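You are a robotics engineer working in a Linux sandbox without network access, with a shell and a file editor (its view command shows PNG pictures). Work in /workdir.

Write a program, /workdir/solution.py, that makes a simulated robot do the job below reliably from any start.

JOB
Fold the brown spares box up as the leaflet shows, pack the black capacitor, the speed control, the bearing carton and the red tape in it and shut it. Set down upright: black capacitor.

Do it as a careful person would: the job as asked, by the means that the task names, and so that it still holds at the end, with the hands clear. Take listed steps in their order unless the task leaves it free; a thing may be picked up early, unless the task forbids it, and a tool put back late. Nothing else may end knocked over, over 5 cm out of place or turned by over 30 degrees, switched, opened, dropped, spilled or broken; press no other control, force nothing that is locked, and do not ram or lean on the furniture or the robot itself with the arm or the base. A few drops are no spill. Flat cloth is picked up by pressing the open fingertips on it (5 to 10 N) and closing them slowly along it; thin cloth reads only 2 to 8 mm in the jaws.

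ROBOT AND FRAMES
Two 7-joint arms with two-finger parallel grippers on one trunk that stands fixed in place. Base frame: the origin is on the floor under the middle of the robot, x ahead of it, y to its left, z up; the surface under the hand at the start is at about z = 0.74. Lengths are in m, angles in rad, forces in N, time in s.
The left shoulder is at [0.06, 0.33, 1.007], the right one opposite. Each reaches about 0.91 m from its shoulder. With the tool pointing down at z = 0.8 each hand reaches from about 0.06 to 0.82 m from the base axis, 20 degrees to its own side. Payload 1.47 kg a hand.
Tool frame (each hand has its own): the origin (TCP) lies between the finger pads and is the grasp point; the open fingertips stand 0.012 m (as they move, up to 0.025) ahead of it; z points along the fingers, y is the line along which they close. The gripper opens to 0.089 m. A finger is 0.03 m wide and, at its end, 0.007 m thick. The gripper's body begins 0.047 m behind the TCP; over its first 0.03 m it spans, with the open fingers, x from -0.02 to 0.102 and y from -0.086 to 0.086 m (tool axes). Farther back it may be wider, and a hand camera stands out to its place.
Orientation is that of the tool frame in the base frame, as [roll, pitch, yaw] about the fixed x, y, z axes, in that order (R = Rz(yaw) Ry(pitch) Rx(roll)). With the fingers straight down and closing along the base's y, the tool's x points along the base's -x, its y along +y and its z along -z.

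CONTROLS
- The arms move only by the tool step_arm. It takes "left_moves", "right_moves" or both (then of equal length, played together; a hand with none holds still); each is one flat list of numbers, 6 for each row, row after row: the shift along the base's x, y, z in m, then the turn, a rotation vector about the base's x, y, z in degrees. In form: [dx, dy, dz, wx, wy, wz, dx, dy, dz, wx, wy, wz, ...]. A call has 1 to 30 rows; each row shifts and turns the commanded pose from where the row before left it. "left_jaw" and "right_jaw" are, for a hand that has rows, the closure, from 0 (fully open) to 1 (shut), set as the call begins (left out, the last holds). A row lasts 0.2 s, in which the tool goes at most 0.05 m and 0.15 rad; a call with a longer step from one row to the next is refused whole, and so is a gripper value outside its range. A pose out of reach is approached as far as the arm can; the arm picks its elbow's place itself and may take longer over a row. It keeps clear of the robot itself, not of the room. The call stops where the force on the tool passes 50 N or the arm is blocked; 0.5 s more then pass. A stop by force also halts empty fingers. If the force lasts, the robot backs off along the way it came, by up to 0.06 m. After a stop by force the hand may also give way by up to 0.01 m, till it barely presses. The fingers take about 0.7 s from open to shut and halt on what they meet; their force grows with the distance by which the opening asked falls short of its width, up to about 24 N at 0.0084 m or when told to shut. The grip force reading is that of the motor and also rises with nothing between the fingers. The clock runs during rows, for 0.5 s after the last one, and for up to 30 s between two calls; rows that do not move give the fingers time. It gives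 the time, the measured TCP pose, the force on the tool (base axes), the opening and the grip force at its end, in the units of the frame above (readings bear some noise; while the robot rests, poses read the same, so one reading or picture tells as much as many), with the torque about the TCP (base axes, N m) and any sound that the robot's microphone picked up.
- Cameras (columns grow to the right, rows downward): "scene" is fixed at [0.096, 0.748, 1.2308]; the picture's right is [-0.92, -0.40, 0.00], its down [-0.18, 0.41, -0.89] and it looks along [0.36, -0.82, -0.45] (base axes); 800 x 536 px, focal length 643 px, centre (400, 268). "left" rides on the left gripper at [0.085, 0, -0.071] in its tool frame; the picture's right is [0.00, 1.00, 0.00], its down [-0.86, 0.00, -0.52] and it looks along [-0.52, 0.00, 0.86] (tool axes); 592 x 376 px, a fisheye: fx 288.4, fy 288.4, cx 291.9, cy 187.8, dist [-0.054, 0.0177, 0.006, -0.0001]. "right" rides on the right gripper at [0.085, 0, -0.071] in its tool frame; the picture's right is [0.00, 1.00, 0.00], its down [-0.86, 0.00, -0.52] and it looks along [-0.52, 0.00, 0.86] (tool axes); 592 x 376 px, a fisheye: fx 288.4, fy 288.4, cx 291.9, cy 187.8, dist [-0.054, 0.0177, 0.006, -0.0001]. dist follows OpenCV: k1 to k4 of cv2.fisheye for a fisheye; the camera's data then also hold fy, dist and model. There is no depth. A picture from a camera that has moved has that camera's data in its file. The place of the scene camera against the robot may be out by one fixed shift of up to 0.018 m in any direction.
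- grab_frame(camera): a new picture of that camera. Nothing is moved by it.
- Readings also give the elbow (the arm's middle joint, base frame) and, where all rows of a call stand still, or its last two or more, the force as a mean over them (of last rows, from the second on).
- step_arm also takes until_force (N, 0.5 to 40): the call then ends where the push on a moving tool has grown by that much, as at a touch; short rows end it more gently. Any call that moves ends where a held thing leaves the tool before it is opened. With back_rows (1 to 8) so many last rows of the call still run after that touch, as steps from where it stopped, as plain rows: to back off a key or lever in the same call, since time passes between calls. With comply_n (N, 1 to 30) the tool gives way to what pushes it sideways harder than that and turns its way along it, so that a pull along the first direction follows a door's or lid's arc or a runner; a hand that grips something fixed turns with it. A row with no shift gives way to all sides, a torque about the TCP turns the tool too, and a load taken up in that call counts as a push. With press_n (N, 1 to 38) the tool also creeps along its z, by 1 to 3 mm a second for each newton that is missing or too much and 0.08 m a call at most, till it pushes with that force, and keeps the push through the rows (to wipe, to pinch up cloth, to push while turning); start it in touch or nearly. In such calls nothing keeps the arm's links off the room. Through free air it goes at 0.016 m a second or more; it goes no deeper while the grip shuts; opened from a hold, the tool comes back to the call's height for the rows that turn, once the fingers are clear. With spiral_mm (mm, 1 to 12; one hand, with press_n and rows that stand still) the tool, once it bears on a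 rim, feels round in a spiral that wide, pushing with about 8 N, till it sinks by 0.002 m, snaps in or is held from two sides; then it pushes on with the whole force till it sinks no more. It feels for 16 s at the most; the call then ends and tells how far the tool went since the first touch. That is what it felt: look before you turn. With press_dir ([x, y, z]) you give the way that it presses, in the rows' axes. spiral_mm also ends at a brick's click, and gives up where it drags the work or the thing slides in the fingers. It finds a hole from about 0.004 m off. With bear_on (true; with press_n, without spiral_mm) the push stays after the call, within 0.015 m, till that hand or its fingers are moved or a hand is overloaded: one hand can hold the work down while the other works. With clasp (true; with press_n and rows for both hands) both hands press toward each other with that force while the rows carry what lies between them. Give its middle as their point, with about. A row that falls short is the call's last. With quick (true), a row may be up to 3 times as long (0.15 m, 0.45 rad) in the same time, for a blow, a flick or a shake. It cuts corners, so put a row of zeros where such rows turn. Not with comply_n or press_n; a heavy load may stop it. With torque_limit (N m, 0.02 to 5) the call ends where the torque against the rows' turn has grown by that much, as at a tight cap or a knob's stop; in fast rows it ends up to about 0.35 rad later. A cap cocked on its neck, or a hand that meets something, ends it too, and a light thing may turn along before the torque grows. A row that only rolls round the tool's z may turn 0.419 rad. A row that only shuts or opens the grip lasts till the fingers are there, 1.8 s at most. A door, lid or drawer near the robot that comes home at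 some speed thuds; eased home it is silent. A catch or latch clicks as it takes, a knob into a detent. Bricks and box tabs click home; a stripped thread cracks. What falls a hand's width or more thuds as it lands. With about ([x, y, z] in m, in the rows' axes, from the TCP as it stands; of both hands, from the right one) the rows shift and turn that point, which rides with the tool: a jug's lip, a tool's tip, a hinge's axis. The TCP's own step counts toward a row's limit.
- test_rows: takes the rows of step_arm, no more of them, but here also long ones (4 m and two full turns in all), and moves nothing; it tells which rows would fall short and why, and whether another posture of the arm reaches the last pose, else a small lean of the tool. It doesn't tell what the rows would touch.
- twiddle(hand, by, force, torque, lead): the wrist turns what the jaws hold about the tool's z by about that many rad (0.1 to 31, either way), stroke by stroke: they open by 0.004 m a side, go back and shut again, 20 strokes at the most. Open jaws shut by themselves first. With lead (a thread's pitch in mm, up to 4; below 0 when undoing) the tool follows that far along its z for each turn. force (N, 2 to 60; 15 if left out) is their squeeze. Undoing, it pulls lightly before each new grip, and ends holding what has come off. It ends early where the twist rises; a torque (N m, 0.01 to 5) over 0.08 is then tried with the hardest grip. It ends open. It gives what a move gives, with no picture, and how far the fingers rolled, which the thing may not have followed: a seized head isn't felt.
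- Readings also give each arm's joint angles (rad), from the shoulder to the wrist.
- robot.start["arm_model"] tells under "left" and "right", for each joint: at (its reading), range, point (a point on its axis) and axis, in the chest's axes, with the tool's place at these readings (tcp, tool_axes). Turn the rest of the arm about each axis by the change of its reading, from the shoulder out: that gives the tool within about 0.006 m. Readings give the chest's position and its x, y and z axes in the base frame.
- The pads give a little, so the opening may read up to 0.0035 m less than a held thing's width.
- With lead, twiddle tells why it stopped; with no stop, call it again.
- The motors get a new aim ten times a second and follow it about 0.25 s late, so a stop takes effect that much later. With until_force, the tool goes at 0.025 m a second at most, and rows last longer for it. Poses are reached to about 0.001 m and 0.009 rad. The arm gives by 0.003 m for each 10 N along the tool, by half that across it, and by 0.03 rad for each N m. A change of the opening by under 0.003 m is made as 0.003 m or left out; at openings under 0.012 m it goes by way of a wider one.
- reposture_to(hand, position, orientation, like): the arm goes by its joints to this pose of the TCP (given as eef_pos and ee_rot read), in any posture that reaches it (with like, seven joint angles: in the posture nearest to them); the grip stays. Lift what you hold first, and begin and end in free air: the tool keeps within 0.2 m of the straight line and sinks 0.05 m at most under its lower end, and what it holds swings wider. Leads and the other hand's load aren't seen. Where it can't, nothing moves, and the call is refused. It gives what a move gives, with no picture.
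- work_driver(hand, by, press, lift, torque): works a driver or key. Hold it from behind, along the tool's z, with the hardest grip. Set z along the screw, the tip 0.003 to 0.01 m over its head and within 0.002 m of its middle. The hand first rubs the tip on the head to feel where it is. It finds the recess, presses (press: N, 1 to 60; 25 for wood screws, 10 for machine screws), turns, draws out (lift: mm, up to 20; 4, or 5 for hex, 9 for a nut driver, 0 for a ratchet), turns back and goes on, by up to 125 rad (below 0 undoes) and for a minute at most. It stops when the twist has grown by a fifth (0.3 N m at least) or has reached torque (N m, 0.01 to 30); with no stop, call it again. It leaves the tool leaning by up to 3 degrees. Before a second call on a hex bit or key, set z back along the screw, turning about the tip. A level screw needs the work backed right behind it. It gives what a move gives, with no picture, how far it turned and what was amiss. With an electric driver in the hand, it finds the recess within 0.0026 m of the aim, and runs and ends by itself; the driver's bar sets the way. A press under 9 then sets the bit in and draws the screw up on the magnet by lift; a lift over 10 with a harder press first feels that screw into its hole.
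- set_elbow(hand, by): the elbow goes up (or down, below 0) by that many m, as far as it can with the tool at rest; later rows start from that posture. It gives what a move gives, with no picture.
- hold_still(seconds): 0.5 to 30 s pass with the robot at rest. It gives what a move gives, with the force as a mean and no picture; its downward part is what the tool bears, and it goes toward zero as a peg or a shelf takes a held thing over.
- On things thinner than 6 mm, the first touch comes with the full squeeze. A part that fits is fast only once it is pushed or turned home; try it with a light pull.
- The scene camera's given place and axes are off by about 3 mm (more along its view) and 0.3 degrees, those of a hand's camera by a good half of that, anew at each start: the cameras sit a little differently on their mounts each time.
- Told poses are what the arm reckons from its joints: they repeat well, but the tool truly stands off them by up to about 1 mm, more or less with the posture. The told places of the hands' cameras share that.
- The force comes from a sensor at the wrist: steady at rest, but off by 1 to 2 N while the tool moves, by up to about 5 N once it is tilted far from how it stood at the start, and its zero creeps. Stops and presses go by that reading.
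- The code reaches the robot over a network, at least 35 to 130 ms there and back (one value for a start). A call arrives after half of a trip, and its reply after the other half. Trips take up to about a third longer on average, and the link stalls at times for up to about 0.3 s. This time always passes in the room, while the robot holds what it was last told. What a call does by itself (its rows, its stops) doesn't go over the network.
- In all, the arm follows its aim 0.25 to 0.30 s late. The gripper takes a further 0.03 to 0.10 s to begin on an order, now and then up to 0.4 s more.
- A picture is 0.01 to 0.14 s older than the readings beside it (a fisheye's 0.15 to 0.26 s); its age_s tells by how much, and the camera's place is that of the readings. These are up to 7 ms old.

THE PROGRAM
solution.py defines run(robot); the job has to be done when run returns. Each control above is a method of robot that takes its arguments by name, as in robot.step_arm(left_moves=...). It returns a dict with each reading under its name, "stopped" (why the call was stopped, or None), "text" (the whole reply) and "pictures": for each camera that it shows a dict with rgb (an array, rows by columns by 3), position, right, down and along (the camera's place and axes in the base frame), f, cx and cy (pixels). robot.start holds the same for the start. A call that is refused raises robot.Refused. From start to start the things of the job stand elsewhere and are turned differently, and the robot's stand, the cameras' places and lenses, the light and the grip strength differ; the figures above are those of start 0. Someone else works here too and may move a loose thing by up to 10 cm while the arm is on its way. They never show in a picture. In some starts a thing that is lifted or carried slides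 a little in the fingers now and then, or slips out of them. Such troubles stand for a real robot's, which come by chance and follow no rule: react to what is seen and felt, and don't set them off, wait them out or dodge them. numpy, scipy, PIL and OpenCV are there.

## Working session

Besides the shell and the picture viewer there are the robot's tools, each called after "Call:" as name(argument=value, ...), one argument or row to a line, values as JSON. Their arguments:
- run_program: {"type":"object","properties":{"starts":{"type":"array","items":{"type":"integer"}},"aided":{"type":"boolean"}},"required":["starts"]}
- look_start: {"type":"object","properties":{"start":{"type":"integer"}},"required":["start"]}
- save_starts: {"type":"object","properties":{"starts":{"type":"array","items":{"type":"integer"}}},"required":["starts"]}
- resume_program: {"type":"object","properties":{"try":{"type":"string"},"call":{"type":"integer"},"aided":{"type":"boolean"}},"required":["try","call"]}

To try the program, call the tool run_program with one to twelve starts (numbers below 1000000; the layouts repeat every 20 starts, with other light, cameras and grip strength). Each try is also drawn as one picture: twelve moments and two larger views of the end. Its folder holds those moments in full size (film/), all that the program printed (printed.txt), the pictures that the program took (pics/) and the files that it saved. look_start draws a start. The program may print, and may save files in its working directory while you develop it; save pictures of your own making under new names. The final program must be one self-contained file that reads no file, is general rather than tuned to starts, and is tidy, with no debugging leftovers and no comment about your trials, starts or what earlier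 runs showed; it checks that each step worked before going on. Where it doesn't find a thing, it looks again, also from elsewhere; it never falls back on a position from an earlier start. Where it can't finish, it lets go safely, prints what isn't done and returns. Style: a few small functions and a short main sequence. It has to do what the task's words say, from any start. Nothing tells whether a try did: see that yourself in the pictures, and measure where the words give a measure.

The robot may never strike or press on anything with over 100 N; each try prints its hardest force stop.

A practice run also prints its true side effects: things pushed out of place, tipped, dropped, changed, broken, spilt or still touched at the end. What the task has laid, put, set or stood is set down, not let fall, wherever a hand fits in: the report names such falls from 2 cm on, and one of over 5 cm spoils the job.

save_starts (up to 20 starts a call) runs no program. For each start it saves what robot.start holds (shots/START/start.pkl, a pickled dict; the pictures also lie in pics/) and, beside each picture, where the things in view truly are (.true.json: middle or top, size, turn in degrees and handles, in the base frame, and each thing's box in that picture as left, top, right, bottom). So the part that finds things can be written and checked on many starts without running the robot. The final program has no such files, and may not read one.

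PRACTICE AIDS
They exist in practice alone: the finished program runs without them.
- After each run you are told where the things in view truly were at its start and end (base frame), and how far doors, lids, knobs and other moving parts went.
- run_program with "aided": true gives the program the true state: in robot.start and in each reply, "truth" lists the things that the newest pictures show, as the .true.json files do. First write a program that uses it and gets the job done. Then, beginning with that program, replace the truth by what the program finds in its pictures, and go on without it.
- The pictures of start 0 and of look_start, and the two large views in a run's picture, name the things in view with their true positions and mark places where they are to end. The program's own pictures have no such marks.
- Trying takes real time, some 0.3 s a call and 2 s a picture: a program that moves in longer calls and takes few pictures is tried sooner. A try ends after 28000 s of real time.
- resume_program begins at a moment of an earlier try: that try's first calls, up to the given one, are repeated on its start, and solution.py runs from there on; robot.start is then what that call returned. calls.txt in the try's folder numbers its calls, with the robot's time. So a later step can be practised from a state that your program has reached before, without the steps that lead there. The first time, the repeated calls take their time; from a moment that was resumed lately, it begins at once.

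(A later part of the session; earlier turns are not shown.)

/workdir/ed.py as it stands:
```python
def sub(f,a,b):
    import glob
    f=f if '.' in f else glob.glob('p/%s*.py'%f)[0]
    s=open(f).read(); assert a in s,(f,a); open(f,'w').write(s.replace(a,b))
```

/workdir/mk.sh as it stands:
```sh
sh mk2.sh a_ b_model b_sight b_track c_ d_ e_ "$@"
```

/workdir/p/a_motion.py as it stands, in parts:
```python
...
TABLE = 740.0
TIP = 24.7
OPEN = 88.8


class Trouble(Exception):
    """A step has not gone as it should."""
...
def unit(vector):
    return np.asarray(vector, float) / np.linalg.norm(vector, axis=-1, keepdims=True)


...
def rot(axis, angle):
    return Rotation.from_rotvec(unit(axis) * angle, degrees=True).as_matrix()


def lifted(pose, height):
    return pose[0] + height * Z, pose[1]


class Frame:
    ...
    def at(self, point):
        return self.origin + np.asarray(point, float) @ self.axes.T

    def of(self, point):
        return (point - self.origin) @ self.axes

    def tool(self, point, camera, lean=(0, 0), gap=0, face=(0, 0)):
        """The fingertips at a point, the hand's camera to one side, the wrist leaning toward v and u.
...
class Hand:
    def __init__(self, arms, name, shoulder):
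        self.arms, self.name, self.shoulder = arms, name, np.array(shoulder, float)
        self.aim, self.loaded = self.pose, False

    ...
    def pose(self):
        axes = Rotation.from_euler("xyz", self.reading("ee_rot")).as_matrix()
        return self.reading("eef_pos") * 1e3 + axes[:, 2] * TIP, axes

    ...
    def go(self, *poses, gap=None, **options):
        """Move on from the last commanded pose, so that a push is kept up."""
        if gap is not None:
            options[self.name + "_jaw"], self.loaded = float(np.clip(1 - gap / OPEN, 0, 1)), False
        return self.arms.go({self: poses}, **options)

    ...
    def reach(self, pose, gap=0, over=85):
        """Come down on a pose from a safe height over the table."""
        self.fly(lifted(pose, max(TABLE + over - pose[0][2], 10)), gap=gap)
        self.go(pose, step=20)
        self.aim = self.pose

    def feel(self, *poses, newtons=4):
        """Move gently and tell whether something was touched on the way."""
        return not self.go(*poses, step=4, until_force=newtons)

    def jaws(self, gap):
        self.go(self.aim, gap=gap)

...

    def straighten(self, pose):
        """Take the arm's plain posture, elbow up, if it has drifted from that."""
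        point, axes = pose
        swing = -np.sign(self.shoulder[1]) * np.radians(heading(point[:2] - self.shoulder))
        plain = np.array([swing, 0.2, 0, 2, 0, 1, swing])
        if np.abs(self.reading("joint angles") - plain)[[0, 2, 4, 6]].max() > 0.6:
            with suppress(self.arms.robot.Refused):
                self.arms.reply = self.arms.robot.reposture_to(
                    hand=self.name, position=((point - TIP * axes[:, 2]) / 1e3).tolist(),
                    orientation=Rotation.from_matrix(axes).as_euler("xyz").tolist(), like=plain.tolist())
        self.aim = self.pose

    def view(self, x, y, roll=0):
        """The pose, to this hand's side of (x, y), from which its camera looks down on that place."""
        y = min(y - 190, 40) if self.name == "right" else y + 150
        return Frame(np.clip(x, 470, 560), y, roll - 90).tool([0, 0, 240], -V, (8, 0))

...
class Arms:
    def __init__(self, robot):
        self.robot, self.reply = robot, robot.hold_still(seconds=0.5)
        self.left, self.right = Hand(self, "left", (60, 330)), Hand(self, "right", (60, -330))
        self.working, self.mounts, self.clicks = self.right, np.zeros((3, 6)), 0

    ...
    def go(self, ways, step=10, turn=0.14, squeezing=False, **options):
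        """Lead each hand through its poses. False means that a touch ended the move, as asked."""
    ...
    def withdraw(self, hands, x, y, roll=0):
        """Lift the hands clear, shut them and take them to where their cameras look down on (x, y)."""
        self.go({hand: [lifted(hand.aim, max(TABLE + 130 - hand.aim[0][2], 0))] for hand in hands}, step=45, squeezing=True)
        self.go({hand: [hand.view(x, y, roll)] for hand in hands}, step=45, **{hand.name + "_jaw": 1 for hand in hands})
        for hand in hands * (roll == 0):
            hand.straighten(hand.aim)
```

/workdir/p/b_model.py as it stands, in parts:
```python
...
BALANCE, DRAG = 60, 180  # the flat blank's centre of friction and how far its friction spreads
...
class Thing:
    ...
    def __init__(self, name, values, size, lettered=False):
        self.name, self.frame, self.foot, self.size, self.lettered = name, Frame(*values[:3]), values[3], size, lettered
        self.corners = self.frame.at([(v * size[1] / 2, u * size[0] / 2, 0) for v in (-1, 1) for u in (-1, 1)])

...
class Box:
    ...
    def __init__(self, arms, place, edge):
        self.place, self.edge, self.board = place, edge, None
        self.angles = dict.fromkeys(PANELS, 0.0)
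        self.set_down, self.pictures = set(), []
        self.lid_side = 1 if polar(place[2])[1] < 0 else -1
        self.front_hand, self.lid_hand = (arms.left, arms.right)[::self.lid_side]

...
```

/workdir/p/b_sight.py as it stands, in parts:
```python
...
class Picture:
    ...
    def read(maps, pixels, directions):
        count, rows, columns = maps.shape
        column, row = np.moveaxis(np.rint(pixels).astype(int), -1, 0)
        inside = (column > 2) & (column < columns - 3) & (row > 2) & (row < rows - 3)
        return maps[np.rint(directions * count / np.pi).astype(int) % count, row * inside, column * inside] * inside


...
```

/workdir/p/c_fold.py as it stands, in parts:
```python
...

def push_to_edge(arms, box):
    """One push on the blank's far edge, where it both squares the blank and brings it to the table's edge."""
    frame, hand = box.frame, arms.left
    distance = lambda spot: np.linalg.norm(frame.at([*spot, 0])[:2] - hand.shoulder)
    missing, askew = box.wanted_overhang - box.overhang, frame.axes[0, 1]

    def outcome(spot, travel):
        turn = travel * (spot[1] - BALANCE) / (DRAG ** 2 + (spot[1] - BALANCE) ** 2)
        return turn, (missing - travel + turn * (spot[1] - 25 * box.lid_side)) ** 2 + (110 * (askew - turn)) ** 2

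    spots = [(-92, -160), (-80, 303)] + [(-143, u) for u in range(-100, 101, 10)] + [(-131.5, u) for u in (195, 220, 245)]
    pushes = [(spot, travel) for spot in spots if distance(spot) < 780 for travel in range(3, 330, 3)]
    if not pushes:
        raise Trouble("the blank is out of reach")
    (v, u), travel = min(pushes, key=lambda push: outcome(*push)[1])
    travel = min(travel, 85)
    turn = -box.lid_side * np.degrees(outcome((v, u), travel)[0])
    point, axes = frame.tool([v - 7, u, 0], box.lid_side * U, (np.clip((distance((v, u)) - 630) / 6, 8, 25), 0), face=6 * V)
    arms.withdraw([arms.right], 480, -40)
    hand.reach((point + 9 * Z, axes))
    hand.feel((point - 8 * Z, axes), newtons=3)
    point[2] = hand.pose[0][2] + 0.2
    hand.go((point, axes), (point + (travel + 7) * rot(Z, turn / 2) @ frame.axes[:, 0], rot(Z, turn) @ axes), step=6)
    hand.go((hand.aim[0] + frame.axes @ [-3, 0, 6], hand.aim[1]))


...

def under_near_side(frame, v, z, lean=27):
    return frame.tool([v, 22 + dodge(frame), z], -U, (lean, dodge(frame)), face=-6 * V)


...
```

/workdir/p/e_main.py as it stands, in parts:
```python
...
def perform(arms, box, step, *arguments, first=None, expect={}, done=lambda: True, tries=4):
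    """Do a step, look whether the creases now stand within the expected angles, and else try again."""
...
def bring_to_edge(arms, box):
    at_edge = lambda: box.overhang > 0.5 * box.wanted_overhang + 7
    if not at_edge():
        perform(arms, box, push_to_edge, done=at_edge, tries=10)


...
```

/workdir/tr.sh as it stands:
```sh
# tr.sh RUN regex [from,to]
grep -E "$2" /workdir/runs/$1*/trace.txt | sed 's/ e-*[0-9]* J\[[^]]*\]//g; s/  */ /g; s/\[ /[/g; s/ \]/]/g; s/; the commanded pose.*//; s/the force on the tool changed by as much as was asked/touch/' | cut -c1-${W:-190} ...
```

```bash
cd /workdir && python3 - <<'EOF'
from ed import sub
s=open('p/c_fold.py').read()
a=s.index('def push_to_edge'); b=s.index('def under_near_side')
s=s[:a]+'''def push(arms, pose, way, turn=0):
    """Set a left finger on the table beside the blank and push with it."""
    hand, (point, axes) = arms.left, pose
    arms.withdraw([arms.right], 480, -40)
    hand.reach(lifted(pose, 9))
    hand.feel(lifted(pose, -8), newtons=3)
    point[2] = hand.pose[0][2] + 0.2
    hand.go((point, axes), (point + rot(Z, turn / 2) @ way, rot(Z, turn) @ axes), step=6)
    hand.go((hand.aim[0] - 3 * unit(way) + 6 * Z, hand.aim[1]))


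def push_to_edge(arms, box):
    """One push on the blank's far edge, where it both squares the blank and brings it to the table's edge."""
    frame = box.frame
    distance = lambda spot: np.linalg.norm(frame.at([*spot, 0])[:2] - arms.left.shoulder)
    missing, askew = box.wanted_overhang - box.overhang, frame.axes[0, 1]

    def outcome(spot, travel):
        turn = travel * (spot[1] - BALANCE) / (DRAG ** 2 + (spot[1] - BALANCE) ** 2)
        return turn, (missing - travel + turn * (spot[1] - 25 * box.lid_side)) ** 2 + (110 * (askew - turn)) ** 2

    spots = [(-92, -160), (-80, 303)] + [(-143, u) for u in range(-100, 101, 10)] + [(-131.5, u) for u in (195, 220, 245)]
    pushes = [(spot, travel) for spot in spots if distance(spot) < 780 for travel in range(3, 330, 3)]
    if not pushes:
        raise Trouble("the blank is out of reach")
    (v, u), travel = min(pushes, key=lambda choice: outcome(*choice)[1])
    travel, lean = min(travel, 85), np.clip((distance((v, u)) - 630) / 6, 8, 25)
    turn = -box.lid_side * np.degrees(outcome((v, u), travel)[0])
    push(arms, frame.tool([v - 7, u, 0], box.lid_side * U, (lean, 0), face=6 * V), (travel + 7) * frame.axes[:, 0], turn)


def push_aside(arms, box):
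    """Push the blank along the table's edge, away from the left shoulder, but not as far as the board."""
    frame = box.rightward
    left_end, right_end = sorted(np.multiply((-183, 323), box.lid_side))
    room = frame.of(box.board.corners)[:, 1].min() - right_end - 20
    travel = min(1.6 * (WRIST_ROOM + 15 - wrist_room(frame)), room)
    v = np.clip(-300 * frame.axes[0, 1], -55, 55)
    push(arms, frame.tool([v, left_end - 9, 0], -V, (0, 8), face=6 * U), -(travel + 9) * Y)


def wrist_room(frame, lean=26):
    """How far the right wrist keeps from the left shoulder while a finger is under the near side."""
    point, axes = frame.tool([156, 22 + lean, 0], -U, (27, lean))
    return np.linalg.norm((point - 270 * axes[:, 2])[:2] - SHOULDERS["left"])


def dodge(frame):
    """How far the right hand has to lean to the right to keep its wrist off the left shoulder."""
    least = int(np.clip(12 + frame.origin @ (-0.13, 0.25, 0), 0, 24))
    return next((lean for lean in range(least, 26) if wrist_room(frame, lean) > WRIST_ROOM), 26)


'''+s[b:]
open('p/c_fold.py','w').write(s)
sub('a_','''OPEN = 88.8
''','''OPEN = 88.8
SHOULDERS = {"left": (60, 330), "right": (60, -330)}
WRIST_ROOM = 215
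''')
sub('a_','''    def __init__(self, arms, name, shoulder):
        self.arms, self.name, self.shoulder = arms, name, np.array(shoulder, float)''','''    def __init__(self, arms, name):
        self.arms, self.name, self.shoulder = arms, name, np.array(SHOULDERS[name])''')
sub('a_','Hand(self, "left", (60, 330)), Hand(self, "right", (60, -330))','Hand(self, "left"), Hand(self, "right")')
sub('e_','''    if not at_edge():
        perform(arms, box, push_to_edge, done=at_edge, tries=10)
''','''    roomy = lambda: wrist_room(box.rightward) > WRIST_ROOM
    for step, done in [(push_to_edge, at_edge), (push_aside, roomy)] * 2:
        if not done():
            perform(arms, box, step, done=done, tries=8)
''')
sub('a_','''        self.go({hand: [lifted(hand.aim, max(TABLE + 130 - hand.aim[0][2], 0))] for hand in hands}, step=45, squeezing=True)
        self.go({hand: [hand.view(x, y, roll)] for hand in hands}, step=45, **{hand.name + "_jaw": 1 for hand in hands})
''','''        low = {hand: hand.aim for hand in hands}
        self.go({hand: [lifted(hand.aim, max(TABLE + 130 - hand.aim[0][2], 0))] for hand in hands}, step=45, squeezing=True)
        for hand in hands:
            hand.shut_empty(low[hand])
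        self.go({hand: [hand.view(x, y, roll)] for hand in hands}, step=45)
''')
sub('a_','''    def straighten(self, pose):''','''    def shut_empty(self, low):
        """Shut the fingers. If something is caught between them, take it back down to the low pose and free it."""
        high = self.aim
        if self.opening > 1:
            self.jaws(0)
        if self.opening > 1:
            self.feel(low, newtons=5)
            self.jaws(self.opening + 25)
            self.go(high, squeezing=True)
            self.jaws(0)
        if self.opening > 1:
            raise Trouble(f"something is caught in the {self.name} hand")

    def straighten(self, pose):''')
EOF
grep -n "jaws" runs/055_start14/calls.txt | head -3; sed -n 100,104p runs/055_start14/calls.txt | cut -c1-200; cat runs/055_start14/looks.txt runs/054_start20/looks.txt 2>/dev/null | head -40; cat mk2.sh
```

```text
100 200.0 s grab_frame
101 200.1 s grab_frame
102 208.6 s step_arm
103 210.1 s step_arm
104 211.9 s step_arm
edge 239.0 M [-0.7  1.1  0.9] [-1.2 -0.3  2.3] [-1.6 12.6 -0.5]
45 _at_box 368,206,-96 e1,1,0.1 s999
63 to_edge 356,205,-93 e1,1,-0.1 s999
99 ar_side 353,198,-89 e1,1,-0.1 s999 fa17/16
139 ar_side 354,200,-89 e1,1,-0.1 s999 ne83/83
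157 k_place 452,230,-90 e1,1,-0.0 s999
199 ar_side 449,227,-90 e2,1,-0.1 s999 fa86/83
234 old_ear 447,223,-90 e2,1,-0.1 s999 nfe94/93
269 old_ear 445,219,-90 e2,1,0.1 s999 ffe95/94
297 old_ear 443,220,-89 e2,1,-0.1 s999 nbe92/94
332 old_ear 442,217,-89 e2,1,-0.1 s999 fbe94/96
367 e_front 444,215,-89 e2,0,-0.2 s989 fr39/38
418 l_front 444,218,-89 e1,1,-0.2 s888 fr91/89 to89/86 in85/93
452 se_back 443,219,-89 e1,2,-0.1 s878 ba31/31
477 ld_wing 444,221,-89 e2,2,-0.1 s878 nw38/35
502 ld_wing 444,223,-89 e2,2,-0.2 s878 fw41/36
530 ld_flap 444,224,-89 e1,0,-0.2 s888 ba3/4 fl100/99
563 se_back 444,226,-89 e1,1,-0.1 s878 ba8/10
609 pack 444,226,-89 e2,1,-0.1 s888 ba9/10
654 pack 444,226,-89 e1,1,-0.1 s888 ba8/10
700 pack 444,226,-89 e1,1,-0.1 s878 ba8/10
744 pack 444,226,-89 e2,1,-0.2 s879 ba8/10
796 ase_lid 444,227,-89 e1,2,-0.1 s879 ba45/47 li26/25
811 _middle 459,156,-76 e1,2,0.1 s759
843 k_wings 462,152,-74 e1,-1,-0.2 s778 ba85/85 li65/64 nw89/87 fw85/87
884 id_shut 462,151,-74 e1,-2,-0.3 s777 ba92/91 li90/92
cd /workdir; cat $(for a in "$@"; do echo p/$a*.py; done) > solution.py; python3 -m py_compile solution.py
```

```bash
cd /workdir && sh mk.sh dev_truth && export OMP_NUM_THREADS=1; (python3 vsp.py 054_start20 055_start14 > /tmp/a.txt & python3 vsp.py 055_start4 > /tmp/b.txt; wait); cat /tmp/a.txt /tmp/b.txt | grep -v "tape\|carton"
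```

```text
054_start20 27 two speed control 1.11/0.67 e99 y99 None
054_start20 31 two speed control 1.41/0.73 e4 y3 ((45, 45, 24), np.True_)
054_start20 35 two speed control 1.22/0.69 e99 y99 None
055_start14 26 two speed control 1.39/0.71 e1 y2 ((45, 45, 24), np.True_)
055_start14 30 two speed control 1.31/0.65 e5 y1 ((45, 45, 24), np.True_)
('box', 'black capacitor') 8 merit min 1.60 med 1.72  e med 1.1 max 1.6  yaw max 1
('box', 'speed control') 8 merit min 1.81 med 1.86  e med 0.7 max 0.8  yaw max 1
('two', 'black capacitor') 8 merit min 1.81 med 1.85  e med 0.9 max 1.7  yaw max 2
('two', 'speed control') 8 merit min 1.11 med 1.40  e med 3.4 max 99.0  yaw max 99
('box', 'black capacitor') 10 merit min 1.63 med 1.79  e med 1.2 max 2.4  yaw max 3
('box', 'speed control') 10 merit min 1.79 med 1.83  e med 2.0 max 2.2  yaw max 1
('two', 'black capacitor') 10 merit min 1.57 med 1.67  e med 1.4 max 2.5  yaw max 4
('two', 'speed control') 10 merit min 1.67 med 1.69  e med 2.1 max 3.0  yaw max 2
```

Call:
run_program(
  starts=[58,55,37],
  aided=true,
)

```text
start 58: the program ran to its end; ended at 248 s after 173 calls; force stops 0; side effects: none; picture: runs/056_start58/film.png
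truly, at the start (base frame, m): brown spares box middle [0.608, 0.299, 0.741], turned 142.0 degrees; black capacitor middle [0.64, -0.281, 0.768], turned 102.0 degrees; brown spares box inside top [0.607, 0.298, 0.743], turned 142.0 degrees; speed control middle [0.526, -0.21, 0.77], turned 91.0 degrees; bearing carton middle [0.535, -0.293, 0.764], turned 105.0 degrees; red tape middle [0.627, -0.198, 0.761], turned 97.0 degrees; brown spares box right back ear middle [0.449, 0.29, 0.741], turned to 0.0 degrees (shut 90.0, open 0.0); brown spares box back wall middle [0.544, 0.216, 0.741], turned to -0.0 degrees (shut 90.0, open 0.0); brown spares box right lid wing middle [0.393, 0.202, 0.741], turned to 0.0 degrees (shut 90.0, open 0.0); brown spares box lid middle [0.482, 0.136, 0.741], turned to -0.0 degrees (shut 90.0, open 0.0); brown spares box right side middle [0.513, 0.373, 0.741], turned to 0.0 degrees (shut 90.0, open 0.0); brown spares box lid flap middle [0.423, 0.06, 0.741], turned to 0.0 degrees (shut 90.0, open 0.0); brown spares box left back ear middle [0.639, 0.143, 0.741], turned to 0.0 degrees (shut 90.0, open 0.0); brown spares box left lid wing middle [0.567, 0.066, 0.741], turned to 0.0 degrees (shut 90.0, open 0.0); spares board middle [0.58, -0.246, 0.746], turned 97.0 degrees; brown spares box left side middle [0.704, 0.226, 0.741], turned to 0.0 degrees (shut 90.0, open 0.0)
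truly, at the end (base frame, m): brown spares box middle [0.485, 0.248, 0.741], turned 165.0 degrees; black capacitor middle [0.64, -0.281, 0.768], turned 102.0 degrees; brown spares box inside top [0.485, 0.247, 0.743], turned 165.0 degrees; speed control middle [0.526, -0.21, 0.77], turned 91.0 degrees; bearing carton middle [0.535, -0.293, 0.764], turned 105.0 degrees; red tape middle [0.627, -0.198, 0.761], turned 97.0 degrees; brown spares box wall top middle [0.519, 0.377, 0.742], turned to -0.1 degrees (shut 90.0, open 0.0); brown spares box inner wall middle [0.526, 0.403, 0.742], turned to 0.1 degrees (shut 90.0, open 0.0); brown spares box lid middle [0.433, 0.049, 0.741], turned to 0.0 degrees (shut 90.0, open 0.0); brown spares box front wall middle [0.512, 0.351, 0.742], turned to 0.0 degrees (shut 90.0, open 0.0); brown spares box left lid wing middle [0.539, 0.018, 0.742], turned to 0.0 degrees (shut 90.0, open 0.0); brown spares box right front ear middle [0.396, 0.383, 0.742], turned to 0.0 degrees (shut 90.0, open 0.0); brown spares box back wall middle [0.459, 0.146, 0.741], turned to -0.0 degrees (shut 90.0, open 0.0); brown spares box lid flap middle [0.409, -0.044, 0.741], turned to 0.0 degrees (shut 90.0, open 0.0); brown spares box left back ear middle [0.575, 0.116, 0.742], turned to 0.0 degrees (shut 90.0, open 0.0); brown spares box right lid wing middle [0.325, 0.074, 0.741], turned to -0.0 degrees (shut 90.0, open 0.0)
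truly, parts that move: brown spares box right back ear turns from 90 (shut) to 0 (open) degrees: 0 at the start, 0 to 0 on the way, 0 at the end; brown spares box back wall turns from 90 (shut) to 0 (open) degrees: -0 at the start, -0 to -0 on the way, -0 at the end; brown spares box right lid wing turns from 90 (shut) to 0 (open) degrees: 0 at the start, 0 to 0 on the way, -0 at the end; brown spares box lid turns from 90 (shut) to 0 (open) degrees: -0 at the start, -0 to -0 on the way, 0 at the end; brown spares box right side turns from 90 (shut) to 0 (open) degrees: 0 at the start, 0 to 0 on the way, -0 at the end; brown spares box lid flap turns from 90 (shut) to 0 (open) degrees: 0 at the start, 0 to 0 on the way, 0 at the end; brown spares box left back ear turns from 90 (shut) to 0 (open) degrees: 0 at the start, 0 to 0 on the way, 0 at the end; brown spares box left lid wing turns from 90 (shut) to 0 (open) degrees: 0 at the start, 0 to 0 on the way, 0 at the end
Stopped: could not push aside. The box is not folded or packed or shut.

start 55: the program ran to its end; ended at 964 s after 488 calls; force stops 0; side effects: none; picture: runs/056_start55/film.png
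truly, at the start (base frame, m): brown spares box middle [0.467, 0.227, 0.741], turned -16.0 degrees; black capacitor middle [0.458, -0.218, 0.768], turned -157.0 degrees; brown spares box inside top [0.467, 0.229, 0.743], turned -16.0 degrees; speed control middle [0.411, -0.344, 0.77], turned -168.0 degrees; bearing carton middle [0.49, -0.317, 0.764], turned -154.0 degrees; red tape middle [0.379, -0.247, 0.761], turned -162.0 degrees; brown spares box wall top middle [0.431, 0.099, 0.741], turned to -0.0 degrees (shut 90.0, open 0.0); brown spares box inner wall middle [0.423, 0.073, 0.741], turned to -0.0 degrees (shut 90.0, open 0.0); brown spares box front wall middle [0.438, 0.125, 0.741], turned to -0.0 degrees (shut 90.0, open 0.0); brown spares box right front ear middle [0.554, 0.091, 0.741], turned to -0.0 degrees (shut 90.0, open 0.0); brown spares box left front ear middle [0.321, 0.156, 0.741], turned to -0.0 degrees (shut 90.0, open 0.0); brown spares box right side middle [0.583, 0.195, 0.741], turned to 0.0 degrees (shut 90.0, open 0.0); brown spares box left side middle [0.35, 0.26, 0.741], turned to 0.0 degrees (shut 90.0, open 0.0); spares board middle [0.435, -0.283, 0.746], turned -162.0 degrees; brown spares box back wall middle [0.495, 0.329, 0.741], turned to -0.0 degrees (shut 90.0, open 0.0); brown spares box right back ear middle [0.611, 0.296, 0.741], turned to 0.0 degrees (shut 90.0, open 0.0)
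truly, at the end (base frame, m): brown spares box middle [0.466, 0.148, 0.741], turned 14.0 degrees; brown spares box inside top [0.466, 0.149, 0.743], turned 14.0 degrees; brown spares box wall top middle [0.485, 0.072, 0.79], turned to 85.7 degrees (shut 90.0, open 0.0); brown spares box back wall middle [0.446, 0.227, 0.766], turned to 90.5 degrees (shut 90.0, open 0.0); brown spares box lid middle [0.465, 0.152, 0.786], turned to 92.2 degrees (shut 90.0, open 0.0); brown spares box front wall middle [0.486, 0.068, 0.766], turned to 89.4 degrees (shut 90.0, open 0.0); brown spares box inner wall middle [0.484, 0.075, 0.766], turned to 93.4 degrees (shut 90.0, open 0.0); brown spares box right lid wing middle [0.555, 0.172, 0.767], turned to 87.8 degrees (shut 90.0, open 0.0); brown spares box right front ear middle [0.55, 0.088, 0.766], turned to 89.6 degrees (shut 90.0, open 0.0); brown spares box right side middle [0.56, 0.171, 0.766], turned to 89.5 degrees (shut 90.0, open 0.0); brown spares box left side middle [0.372, 0.124, 0.766], turned to 89.5 degrees (shut 90.0, open 0.0); box leaflet middle [0.765, -0.068, 0.873], turned -110.0 degrees; spares board middle [0.435, -0.283, 0.746], turned -162.0 degrees
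truly, parts that move: brown spares box wall top turns from 90 (shut) to 0 (open) degrees: -0 at the start, -0 to 97.7 on the way, 85.7 at the end; brown spares box inner wall turns from 90 (shut) to 0 (open) degrees: -0 at the start, -0 to 108.8 on the way, 93.4 at the end; brown spares box front wall turns from 90 (shut) to 0 (open) degrees: -0 at the start, -0 to 90.5 on the way, 89.4 at the end; brown spares box right front ear turns from 90 (shut) to 0 (open) degrees: -0 at the start, -11.1 to 172 on the way, 89.6 at the end; brown spares box left front ear turns from 90 (shut) to 0 (open) degrees: -0 at the start, -14.7 to 172 on the way, 89.6 at the end; brown spares box right side turns from 90 (shut) to 0 (open) degrees: 0 at the start, -0.1 to 139.8 on the way, 89.5 at the end; brown spares box left side turns from 90 (shut) to 0 (open) degrees: 0 at the start, 0 to 141.6 on the way, 89.5 at the end; brown spares box back wall turns from 90 (shut) to 0 (open) degrees: -0 at the start, -0.3 to 90.5 on the way, 90.5 at the end

start 37: the program ran to its end; ended at 1008 s after 513 calls; force stops 0; side effects: none; picture: runs/056_start37/film.png
truly, at the start (base frame, m): brown spares box middle [0.621, 0.338, 0.741], turned 164.0 degrees; black capacitor middle [0.649, -0.209, 0.768], turned 158.0 degrees; brown spares box inside top [0.621, 0.337, 0.743], turned 164.0 degrees; speed control middle [0.526, -0.263, 0.77], turned 147.0 degrees; bearing carton middle [0.601, -0.302, 0.764], turned 161.0 degrees; red tape middle [0.573, -0.173, 0.761], turned 153.0 degrees; brown spares box right lid wing middle [0.456, 0.169, 0.741], turned to 0.0 degrees (shut 90.0, open 0.0); spares board middle [0.587, -0.238, 0.746], turned 153.0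 degrees; brown spares box right back ear middle [0.476, 0.272, 0.741], turned to 0.0 degrees (shut 90.0, open 0.0); brown spares box lid middle [0.563, 0.14, 0.741], turned to 0.0 degrees (shut 90.0, open 0.0); brown spares box back wall middle [0.591, 0.237, 0.741], turned to -0.0 degrees (shut 90.0, open 0.0); brown spares box lid flap middle [0.536, 0.048, 0.741], turned to 0.0 degrees (shut 90.0, open 0.0); brown spares box right side middle [0.506, 0.373, 0.741], turned to 0.0 degrees (shut 90.0, open 0.0); brown spares box left lid wing middle [0.668, 0.106, 0.741], turned to 0.0 degrees (shut 90.0, open 0.0); brown spares box left back ear middle [0.707, 0.203, 0.741], turned to 0.0 degrees (shut 90.0, open 0.0)
truly, at the end (base frame, m): brown spares box middle [0.494, 0.151, 0.741], turned -167.0 degrees; brown spares box inside top [0.494, 0.149, 0.743], turned -167.0 degrees; brown spares box wall top middle [0.476, 0.227, 0.79], turned to 84.6 degrees (shut 90.0, open 0.0); brown spares box front wall middle [0.475, 0.23, 0.766], turned to 89.4 degrees (shut 90.0, open 0.0); brown spares box inner wall middle [0.477, 0.223, 0.767], turned to 94.5 degrees (shut 90.0, open 0.0); brown spares box lid flap middle [0.478, 0.216, 0.763], turned to 99.3 degrees (shut 90.0, open 0.0); brown spares box back wall middle [0.512, 0.071, 0.766], turned to 90.5 degrees (shut 90.0, open 0.0); brown spares box lid middle [0.495, 0.146, 0.786], turned to 92.2 degrees (shut 90.0, open 0.0); brown spares box left back ear middle [0.579, 0.09, 0.766], turned to 90.0 degrees (shut 90.0, open 0.0); brown spares box left lid wing middle [0.584, 0.169, 0.767], turned to 87.8 degrees (shut 90.0, open 0.0); brown spares box left side middle [0.588, 0.172, 0.766], turned to 89.5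 degrees (shut 90.0, open 0.0); brown spares box right lid wing middle [0.404, 0.127, 0.767], turned to 87.8 degrees (shut 90.0, open 0.0); brown spares box right side middle [0.399, 0.129, 0.766], turned to 89.5 degrees (shut 90.0, open 0.0); spares board middle [0.587, -0.238, 0.746], turned 153.0 degrees
truly, parts that move: brown spares box right lid wing turns from 90 (shut) to 0 (open) degrees: 0 at the start, 0 to 98.3 on the way, 87.8 at the end; brown spares box right back ear turns from 90 (shut) to 0 (open) degrees: 0 at the start, -13.5 to 172 on the way, 90 at the end; brown spares box lid turns from 90 (shut) to 0 (open) degrees: 0 at the start, -1 to 92.2 on the way, 92.2 at the end; brown spares box back wall turns from 90 (shut) to 0 (open) degrees: -0 at the start, -0.2 to 90.5 on the way, 90.5 at the end; brown spares box lid flap turns from 90 (shut) to 0 (open) degrees: 0 at the start, -0.4 to 172 on the way, 99.3 at the end; brown spares box right side turns from 90 (shut) to 0 (open) degrees: 0 at the start, 0 to 141 on the way, 89.5 at the end; brown spares box left lid wing turns from 90 (shut) to 0 (open) degrees: 0 at the start, -0.1 to 100.1 on the way, 87.8 at the end; brown spares box left back ear turns from 90 (shut) to 0 (open) degrees: 0 at the start, -11.2 to 172 on the way, 90 at the end
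```

```bash
cd /workdir; cat runs/056_start58/looks.txt; W=200 sh tr.sh 056_start58 "push_aside" 1,14; cat runs/056_start37/looks.txt | head -12; grep -c . runs/056_start55/looks.txt; grep -h BAD runs/056_*/looks.txt
```

```text
edge 385.0 M [0.8 0.5 1.6] [ 1.5 -0.6  1.3] [ 2.8  8.6 10. ]
46 _at_box 607,300,-128 e-1,0,0.1 s999
76 to_edge 535,314,-116 e-1,0,-0.1 s98988
105 to_edge 493,317,-106 e-2,0,0.1 s989
129 h_aside 485,257,-105 e-1,0,-0.3 s98988
151 h_aside 484,250,-105 e-1,0,0.1 s889
167 h_aside 484,250,-105 e-1,0,-0.0 s989
182 h_aside 484,249,-105 e-1,0,-0.0 s889
198 h_aside 484,249,-105 e-1,0,-0.0 s989
215 h_aside 484,249,-105 e-1,0,-0.0 s889
232 h_aside 484,248,-105 e-1,0,-0.0 s889
247 h_aside 484,249,-105 e-1,0,-0.0 s989
108 push_aside:859 r [535.9 40.5 240.8] F[-0.1 -0.2 0.1] g0.0 
110 push_aside:859 r [480.2 -229.1 239.6] F[0.2 -0.1 -0.1] g0.0 
112 push_aside:859 l [494.3 522.6 84.8] F[0. -0.3 -0.2] g0.0 
113 push_aside:859 l [493.6 523.3 9.7] F[0.4 -0.8 0.1] g0.0 
115 push_aside:859 l [493.1 523.2 0.5] F[0.6 -0.8 -0.1] g0.0 stopped in row 5 (left hand): touch
118 push_aside:859 l [494.2 452.9 0.5] F[0.4 -0.6 -0.4] g0.0 box487,256,1,165,0
119 push_aside:859 l [493.9 456. 6.5] F[0.2 -0.6 -0.3] g0.0 
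137 push_aside:859 r [494. 40.1 240.8] F[0.2 0. 0.1] g0.0 
140 push_aside:859 r [479.9 -230.3 240.6] F[0. -0.2 0.] g0.0 
142 push_aside:859 l [483.1 461.6 84.6] F[0.6 -0.2 -0.7] g0.0 
144 push_aside:859 l [483. 462.5 10.1] F[1. -1. -0.1] g0.0 
145 push_aside:859 l [482.9 461.9 0.1] F[1. -1. 0.8] g0.0 stopped in row 5 (left hand): touch
147 push_aside:859 l [482.8 449.6 0.3] F[0.9 -0.1 -0.3] g0.0 box486,250,1,165,0
148 push_aside:859 l [482.9 453. 6.5] F[1.2 -0.2 -0.2] g0.0 
edge 387.0 M [-1.1  0.3  1.1] [1.3 0.3 4.9] [ 1.9 10.3  3.4]
46 _at_box 621,339,-106 e-1,0,0.3 s999
73 to_edge 569,339,-101 e-0,0,0.2 s98999
106 to_edge 510,334,-93 e-0,0,0.1 s98989
132 to_edge 494,331,-90 e-1,0,0.2 s999
171 ar_side 489,326,-87 e-1,0,0.1 s999 fa13/14
211 ar_side 488,328,-87 e-0,0,0.1 s999 ne83/84
231 k_place 489,236,-90 e-0,0,0.2 s999
272 ar_side 485,232,-89 e-1,0,0.2 s999 fa84/83
309 old_ear 482,229,-89 e-1,-0,0.2 s999 nfe94/94
346 old_ear 479,226,-89 e-0,0,0.1 s999 ffe96/94
377 old_ear 477,227,-89 e-0,-0,0.2 s999 nbe94/94
27
```

```bash
cd /workdir && python3 - <<'EOF'
from ed import sub
sub('c_','''    room = frame.of(box.board.corners)[:, 1].min() - right_end - 20
''','''    room = frame.at([(-90, right_end, 0), (90, right_end, 0)])[:, 1].min() - box.board.corners[:, 1].max() - 15
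''')
EOF
sh mk.sh dev_truth; cat p/dev_r.py rs.sh; cat runs/056_start55/printed.txt runs/056_start37/printed.txt
```

```text
FROM = "roll_front", 0
_perform, _survey, COUNT = perform, survey, [0]
def perform(arms, box, step, *a, **k):
    if COUNT[0] <= FROM[1] and step.__name__ == FROM[0]: COUNT[0] += 1
    if COUNT[0] > FROM[1]:
        if step.__name__ == UNTIL: raise Trouble("until")
        _perform(arms, box, step, *a, **k)
def survey(arms):
    arms.go({h: [lifted(h.aim, max(TABLE + 130 - h.aim[0][2], 0))] for h in (arms.left, arms.right)}, step=30)
    box = _survey(arms)
    box.edge = min(box.place[0] - 102, 450) if box.place[0] > 465 else 300
    return box
UNTIL = "none"
# rs.sh FROM_STEP NTH UNTIL_STEP : build a resuming program
cd /workdir; sed -i "s/^FROM = .*/FROM = \"$1\", ${2:-0}/; s/^UNTIL = .*/UNTIL = \"${3:-none}\"/" p/dev_r.py; sh mk2.sh a_ b_model b_sight b_track c_ d_ e_ dev_truth dev_r
```

Call:
run_program(
  starts=[78,27,30,22],
  aided=true,
)

```text
start 78: the program ran to its end; ended at 1102 s after 534 calls; force stops 0; side effects: none; picture: runs/057_start78/film.png
truly, at the start (base frame, m): brown spares box middle [0.608, 0.299, 0.741], turned 142.0 degrees; black capacitor middle [0.64, -0.281, 0.768], turned 102.0 degrees; brown spares box inside top [0.607, 0.298, 0.743], turned 142.0 degrees; speed control middle [0.526, -0.21, 0.77], turned 91.0 degrees; bearing carton middle [0.535, -0.293, 0.764], turned 105.0 degrees; red tape middle [0.627, -0.198, 0.761], turned 97.0 degrees; brown spares box right lid wing middle [0.393, 0.202, 0.741], turned to 0.0 degrees (shut 90.0, open 0.0); brown spares box lid middle [0.482, 0.136, 0.741], turned to -0.0 degrees (shut 90.0, open 0.0); brown spares box right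 back ear middle [0.449, 0.29, 0.741], turned to 0.0 degrees (shut 90.0, open 0.0); brown spares box back wall middle [0.544, 0.216, 0.741], turned to -0.0 degrees (shut 90.0, open 0.0); brown spares box lid flap middle [0.423, 0.06, 0.741], turned to 0.0 degrees (shut 90.0, open 0.0); spares board middle [0.58, -0.246, 0.746], turned 97.0 degrees; brown spares box left lid wing middle [0.567, 0.066, 0.741], turned to 0.0 degrees (shut 90.0, open 0.0); brown spares box right side middle [0.513, 0.373, 0.741], turned to 0.0 degrees (shut 90.0, open 0.0); brown spares box left back ear middle [0.639, 0.143, 0.741], turned to 0.0 degrees (shut 90.0, open 0.0); brown spares box left side middle [0.704, 0.226, 0.741], turned to 0.0 degrees (shut 90.0, open 0.0)
truly, at the end (base frame, m): brown spares box middle [0.495, 0.153, 0.741], turned -167.0 degrees; brown spares box inside top [0.495, 0.152, 0.743], turned -167.0 degrees; brown spares box wall top middle [0.478, 0.23, 0.79], turned to 85.3 degrees (shut 90.0, open 0.0); brown spares box front wall middle [0.477, 0.233, 0.766], turned to 89.4 degrees (shut 90.0, open 0.0); brown spares box inner wall middle [0.478, 0.226, 0.766], turned to 93.8 degrees (shut 90.0, open 0.0); brown spares box lid flap middle [0.48, 0.22, 0.763], turned to 98.7 degrees (shut 90.0, open 0.0); brown spares box back wall middle [0.512, 0.074, 0.766], turned to 90.6 degrees (shut 90.0, open 0.0); brown spares box lid middle [0.496, 0.149, 0.786], turned to 92.1 degrees (shut 90.0, open 0.0); brown spares box left back ear middle [0.579, 0.094, 0.766], turned to 94.4 degrees (shut 90.0, open 0.0); brown spares box left lid wing middle [0.586, 0.171, 0.767], turned to 87.8 degrees (shut 90.0, open 0.0); brown spares box left side middle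 [0.589, 0.174, 0.766], turned to 89.7 degrees (shut 90.0, open 0.0); brown spares box right lid wing middle [0.405, 0.131, 0.767], turned to 87.8 degrees (shut 90.0, open 0.0); brown spares box right side middle [0.4, 0.132, 0.766], turned to 89.6 degrees (shut 90.0, open 0.0); spares board middle [0.58, -0.246, 0.746], turned 97.0 degrees
truly, parts that move: brown spares box right lid wing turns from 90 (shut) to 0 (open) degrees: 0 at the start, 0 to 97.1 on the way, 87.8 at the end; brown spares box lid turns from 90 (shut) to 0 (open) degrees: -0 at the start, -1.3 to 92.1 on the way, 92.1 at the end; brown spares box right back ear turns from 90 (shut) to 0 (open) degrees: 0 at the start, -14.1 to 172 on the way, 93 at the end; brown spares box back wall turns from 90 (shut) to 0 (open) degrees: -0 at the start, -0.6 to 90.6 on the way, 90.6 at the end; brown spares box lid flap turns from 90 (shut) to 0 (open) degrees: 0 at the start, -1 to 172 on the way, 98.7 at the end; brown spares box left lid wing turns from 90 (shut) to 0 (open) degrees: 0 at the start, -0.1 to 100.4 on the way, 87.8 at the end; brown spares box right side turns from 90 (shut) to 0 (open) degrees: 0 at the start, 0 to 141.3 on the way, 89.6 at the end; brown spares box left back ear turns from 90 (shut) to 0 (open) degrees: 0 at the start, -10.8 to 172 on the way, 94.4 at the end
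pack: the speed control is no longer where it was

start 27: the program ran to its end; ended at 1056 s after 534 calls; force stops 0; side effects: none; picture: runs/057_start27/film.png
truly, at the start (base frame, m): brown spares box middle [0.52, 0.246, 0.741], turned -4.0 degrees; black capacitor middle [0.687, -0.162, 0.768], turned -180.0 degrees; brown spares box inside top [0.52, 0.248, 0.743], turned -4.0 degrees; speed control middle [0.595, -0.26, 0.77], turned 169.0 degrees; bearing carton middle [0.679, -0.267, 0.764], turned -177.0 degrees; red tape middle [0.603, -0.158, 0.761], turned 175.0 degrees; brown spares box left front ear middle [0.392, 0.148, 0.741], turned to -0.0 degrees (shut 90.0, open 0.0); brown spares box left side middle [0.4, 0.255, 0.741], turned to 0.0 degrees (shut 90.0, open 0.0); brown spares box front wall middle [0.512, 0.141, 0.741], turned to -0.0 degrees (shut 90.0, open 0.0); brown spares box wall top middle [0.51, 0.113, 0.741], turned to -0.0 degrees (shut 90.0, open 0.0); brown spares box inner wall middle [0.509, 0.087, 0.741], turned to -0.0 degrees (shut 90.0, open 0.0); brown spares box left back ear middle [0.407, 0.36, 0.741], turned to 0.0 degrees (shut 90.0, open 0.0); brown spares box back wall middle [0.527, 0.352, 0.741], turned to -0.0 degrees (shut 90.0, open 0.0); brown spares box right front ear middle [0.633, 0.13, 0.741], turned to -0.0 degrees (shut 90.0, open 0.0); brown spares box right side middle [0.64, 0.238, 0.741], turned to 0.0 degrees (shut 90.0, open 0.0); spares board middle [0.641, -0.213, 0.746], turned 175.0 degrees
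truly, at the end (base frame, m): brown spares box middle [0.493, 0.153, 0.741], turned 16.0 degrees; brown spares box inside top [0.492, 0.154, 0.743], turned 16.0 degrees; brown spares box wall top middle [0.514, 0.077, 0.79], turned to 87.8 degrees (shut 90.0, open 0.0); brown spares box back wall middle [0.471, 0.231, 0.766], turned to 90.6 degrees (shut 90.0, open 0.0); brown spares box lid middle [0.492, 0.157, 0.786], turned to 92.1 degrees (shut 90.0, open 0.0); brown spares box front wall middle [0.515, 0.074, 0.766], turned to 89.4 degrees (shut 90.0, open 0.0); brown spares box inner wall middle [0.513, 0.081, 0.766], turned to 91.3 degrees (shut 90.0, open 0.0); brown spares box right lid wing middle [0.581, 0.18, 0.767], turned to 87.8 degrees (shut 90.0, open 0.0); brown spares box right side middle [0.586, 0.179, 0.766], turned to 89.6 degrees (shut 90.0, open 0.0); brown spares box right front ear middle [0.579, 0.095, 0.766], turned to 89.6 degrees (shut 90.0, open 0.0); brown spares box left side middle [0.4, 0.126, 0.766], turned to 89.6 degrees (shut 90.0, open 0.0); spares board middle [0.641, -0.213, 0.746], turned 175.0 degrees
truly, parts that move: brown spares box left front ear turns from 90 (shut) to 0 (open) degrees: -0 at the start, -9.9 to 172 on the way, 89.6 at the end; brown spares box left side turns from 90 (shut) to 0 (open) degrees: 0 at the start, 0 to 139.3 on the way, 89.6 at the end; brown spares box front wall turns from 90 (shut) to 0 (open) degrees: -0 at the start, -0 to 90.5 on the way, 89.4 at the end; brown spares box wall top turns from 90 (shut) to 0 (open) degrees: -0 at the start, -0 to 98.1 on the way, 87.8 at the end; brown spares box inner wall turns from 90 (shut) to 0 (open) degrees: -0 at the start, -0 to 108 on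 the way, 91.3 at the end; brown spares box left back ear turns from 90 (shut) to 0 (open) degrees: 0 at the start, -9.9 to 172 on the way, 92.9 at the end; brown spares box back wall turns from 90 (shut) to 0 (open) degrees: -0 at the start, -0.7 to 90.6 on the way, 90.6 at the end; brown spares box right front ear turns from 90 (shut) to 0 (open) degrees: -0 at the start, -11.3 to 172 on the way, 89.6 at the end
624 BAD raise_back [6]
674 BAD raise_back [7]

start 30: the program ran to its end; ended at 1025 s after 509 calls; force stops 0; side effects: none; picture: runs/057_start30/film.png
truly, at the start (base frame, m): brown spares box middle [0.601, 0.348, 0.741], turned -175.0 degrees; black capacitor middle [0.508, -0.204, 0.768], turned -46.0 degrees; brown spares box inside top [0.601, 0.346, 0.743], turned -175.0 degrees; speed control middle [0.642, -0.204, 0.77], turned -57.0 degrees; bearing carton middle [0.59, -0.139, 0.764], turned -43.0 degrees; red tape middle [0.562, -0.268, 0.761], turned -51.0 degrees; brown spares box right back ear middle [0.49, 0.232, 0.741], turned to 0.0 degrees (shut 90.0, open 0.0); brown spares box right lid wing middle [0.51, 0.129, 0.741], turned to 0.0 degrees (shut 90.0, open 0.0); spares board middle [0.577, -0.203, 0.746], turned -51.0 degrees; brown spares box right side middle [0.481, 0.336, 0.741], turned to 0.0 degrees (shut 90.0, open 0.0); brown spares box lid middle [0.62, 0.142, 0.741], turned to 0.0 degrees (shut 90.0, open 0.0); brown spares box back wall middle [0.61, 0.242, 0.741], turned to -0.0 degrees (shut 90.0, open 0.0); brown spares box lid flap middle [0.628, 0.046, 0.741], turned to 0.0 degrees (shut 90.0, open 0.0); brown spares box right front ear middle [0.471, 0.443, 0.741], turned to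 -0.0 degrees (shut 90.0, open 0.0); brown spares box left lid wing middle [0.73, 0.149, 0.741], turned to 0.0 degrees (shut 90.0, open 0.0); brown spares box left back ear middle [0.73, 0.254, 0.741], turned to 0.0 degrees (shut 90.0, open 0.0)
truly, at the end (base frame, m): brown spares box inside top [0.494, 0.149, 0.743], turned -170.0 degrees; brown spares box wall top middle [0.48, 0.228, 0.79], turned to 84.9 degrees (shut 90.0, open 0.0); brown spares box front wall middle [0.48, 0.231, 0.766], turned to 89.4 degrees (shut 90.0, open 0.0); brown spares box inner wall middle [0.481, 0.224, 0.767], turned to 94.2 degrees (shut 90.0, open 0.0); brown spares box back wall middle [0.507, 0.07, 0.766], turned to 90.6 degrees (shut 90.0, open 0.0); brown spares box lid middle [0.494, 0.146, 0.786], turned to 92.1 degrees (shut 90.0, open 0.0); brown spares box left back ear middle [0.575, 0.088, 0.766], turned to 95.6 degrees (shut 90.0, open 0.0); brown spares box left lid wing middle [0.585, 0.164, 0.767], turned to 87.8 degrees (shut 90.0, open 0.0); brown spares box left side middle [0.588, 0.167, 0.766], turned to 89.7 degrees (shut 90.0, open 0.0); brown spares box right lid wing middle [0.402, 0.133, 0.767], turned to 87.8 degrees (shut 90.0, open 0.0); brown spares box right side middle [0.398, 0.134, 0.766], turned to 89.6 degrees (shut 90.0, open 0.0); spares board middle [0.577, -0.203, 0.746], turned -51.0 degrees; box leaflet middle [0.865, 0.119, 0.873], turned -101.0 degrees
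truly, parts that move: brown spares box right back ear turns from 90 (shut) to 0 (open) degrees: 0 at the start, -14.8 to 172 on the way, 93.7 at the end; brown spares box right lid wing turns from 90 (shut) to 0 (open) degrees: 0 at the start, 0 to 94.8 on the way, 87.8 at the end; brown spares box right side turns from 90 (shut) to 0 (open) degrees: 0 at the start, 0 to 141.6 on the way, 89.6 at the end; brown spares box lid turns from 90 (shut) to 0 (open) degrees: 0 at the start, -3 to 92.1 on the way, 92.1 at the end; brown spares box back wall turns from 90 (shut) to 0 (open) degrees: -0 at the start, -0.3 to 90.7 on the way, 90.6 at the end; brown spares box lid flap turns from 90 (shut) to 0 (open) degrees: 0 at the start, 0 to 172 on the way, 99.2 at the end; brown spares box right front ear turns from 90 (shut) to 0 (open) degrees: -0 at the start, -14.8 to 172 on the way, 89.6 at the end; brown spares box left lid wing turns from 90 (shut) to 0 (open) degrees: 0 at the start, 0 to 101 on the way, 87.8 at the end
fold_wing: stopped in row 12 (right hand): the arm was blocked (forearm on something outside); the commanded pose is now the measured one

start 22: the program ran to its end; ended at 1053 s after 514 calls; force stops 1, the hardest at 50 N; side effects: none; picture: runs/057_start22/film.png
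truly, at the start (base frame, m): brown spares box middle [0.598, 0.137, 0.741], turned 153.0 degrees; black capacitor middle [0.52, -0.281, 0.768], turned -58.0 degrees; brown spares box inside top [0.597, 0.136, 0.743], turned 153.0 degrees; speed control middle [0.652, -0.307, 0.77], turned -69.0 degrees; bearing carton middle [0.613, -0.233, 0.764], turned -55.0 degrees; red tape middle [0.561, -0.354, 0.761], turned -63.0 degrees; brown spares box right back ear middle [0.443, 0.097, 0.741], turned to 0.0 degrees (shut 90.0, open 0.0); brown spares box right side middle [0.49, 0.191, 0.741], turned to 0.0 degrees (shut 90.0, open 0.0); spares board middle [0.588, -0.293, 0.746], turned -63.0 degrees; brown spares box lid flap middle [0.462, -0.133, 0.741], turned to 0.0 degrees (shut 90.0, open 0.0); brown spares box right lid wing middle [0.405, 0.0, 0.741], turned to 0.0 degrees (shut 90.0, open 0.0); brown spares box back wall middle [0.55, 0.043, 0.741], turned to -0.0 degrees (shut 90.0, open 0.0); brown spares box lid middle [0.505, -0.047, 0.741], turned to -0.0 degrees (shut 90.0, open 0.0); brown spares box right front ear middle [0.538, 0.287, 0.741], turned to -0.0 degrees (shut 90.0, open 0.0); brown spares box left lid wing middle [0.602, -0.099, 0.741], turned to 0.0 degrees (shut 90.0, open 0.0); brown spares box front wall middle [0.645, 0.232, 0.741], turned to -0.0 degrees (shut 90.0, open 0.0)
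truly, at the end (base frame, m): brown spares box middle [0.542, 0.154, 0.741], turned -167.0 degrees; brown spares box inside top [0.543, 0.153, 0.743], turned -167.0 degrees; brown spares box wall top middle [0.525, 0.231, 0.79], turned to 84.3 degrees (shut 90.0, open 0.0); brown spares box front wall middle [0.524, 0.234, 0.766], turned to 89.4 degrees (shut 90.0, open 0.0); brown spares box inner wall middle [0.526, 0.227, 0.767], turned to 94.8 degrees (shut 90.0, open 0.0); brown spares box lid flap middle [0.527, 0.22, 0.763], turned to 100.0 degrees (shut 90.0, open 0.0); brown spares box back wall middle [0.561, 0.075, 0.766], turned to 90.6 degrees (shut 90.0, open 0.0); brown spares box lid middle [0.544, 0.15, 0.786], turned to 92.2 degrees (shut 90.0, open 0.0); brown spares box left back ear middle [0.628, 0.095, 0.766], turned to 91.9 degrees (shut 90.0, open 0.0); brown spares box left lid wing middle [0.633, 0.173, 0.767], turned to 87.8 degrees (shut 90.0, open 0.0); brown spares box left side middle [0.637, 0.176, 0.766], turned to 89.6 degrees (shut 90.0, open 0.0); brown spares box right lid wing middle [0.453, 0.131, 0.767], turned to 87.8 degrees (shut 90.0, open 0.0); brown spares box right side middle [0.448, 0.133, 0.766], turned to 89.6 degrees (shut 90.0, open 0.0); spares board middle [0.588, -0.293, 0.746], turned -63.0 degrees; box leaflet middle [0.907, 0.044, 0.873], turned -106.0 degrees
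truly, parts that move: brown spares box right back ear turns from 90 (shut) to 0 (open) degrees: 0 at the start, -8.5 to 172 on the way, 91.9 at the end; brown spares box right side turns from 90 (shut) to 0 (open) degrees: 0 at the start, 0 to 138.6 on the way, 89.6 at the end; brown spares box lid flap turns from 90 (shut) to 0 (open) degrees: 0 at the start, -0.7 to 172 on the way, 100 at the end; brown spares box right lid wing turns from 90 (shut) to 0 (open) degrees: 0 at the start, -0.1 to 97.4 on the way, 87.8 at the end; brown spares box back wall turns from 90 (shut) to 0 (open) degrees: -0 at the start, -0.5 to 90.6 on the way, 90.6 at the end; brown spares box lid turns from 90 (shut) to 0 (open) degrees: -0 at the start, -1.6 to 92.2 on the way, 92.2 at the end; brown spares box right front ear turns from 90 (shut) to 0 (open) degrees: -0 at the start, -8.5 to 172 on the way, 89.6 at the end; brown spares box left lid wing turns from 90 (shut) to 0 (open) degrees: 0 at the start, -0.4 to 97.7 on the way, 87.8 at the end
fold_near_side: stopped in row 7 (left hand): the force on the tool passed its limit at 50 N (the readings are from after the stop); the commanded pose is now the measured one
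163 BAD fold_near_side [0]
```

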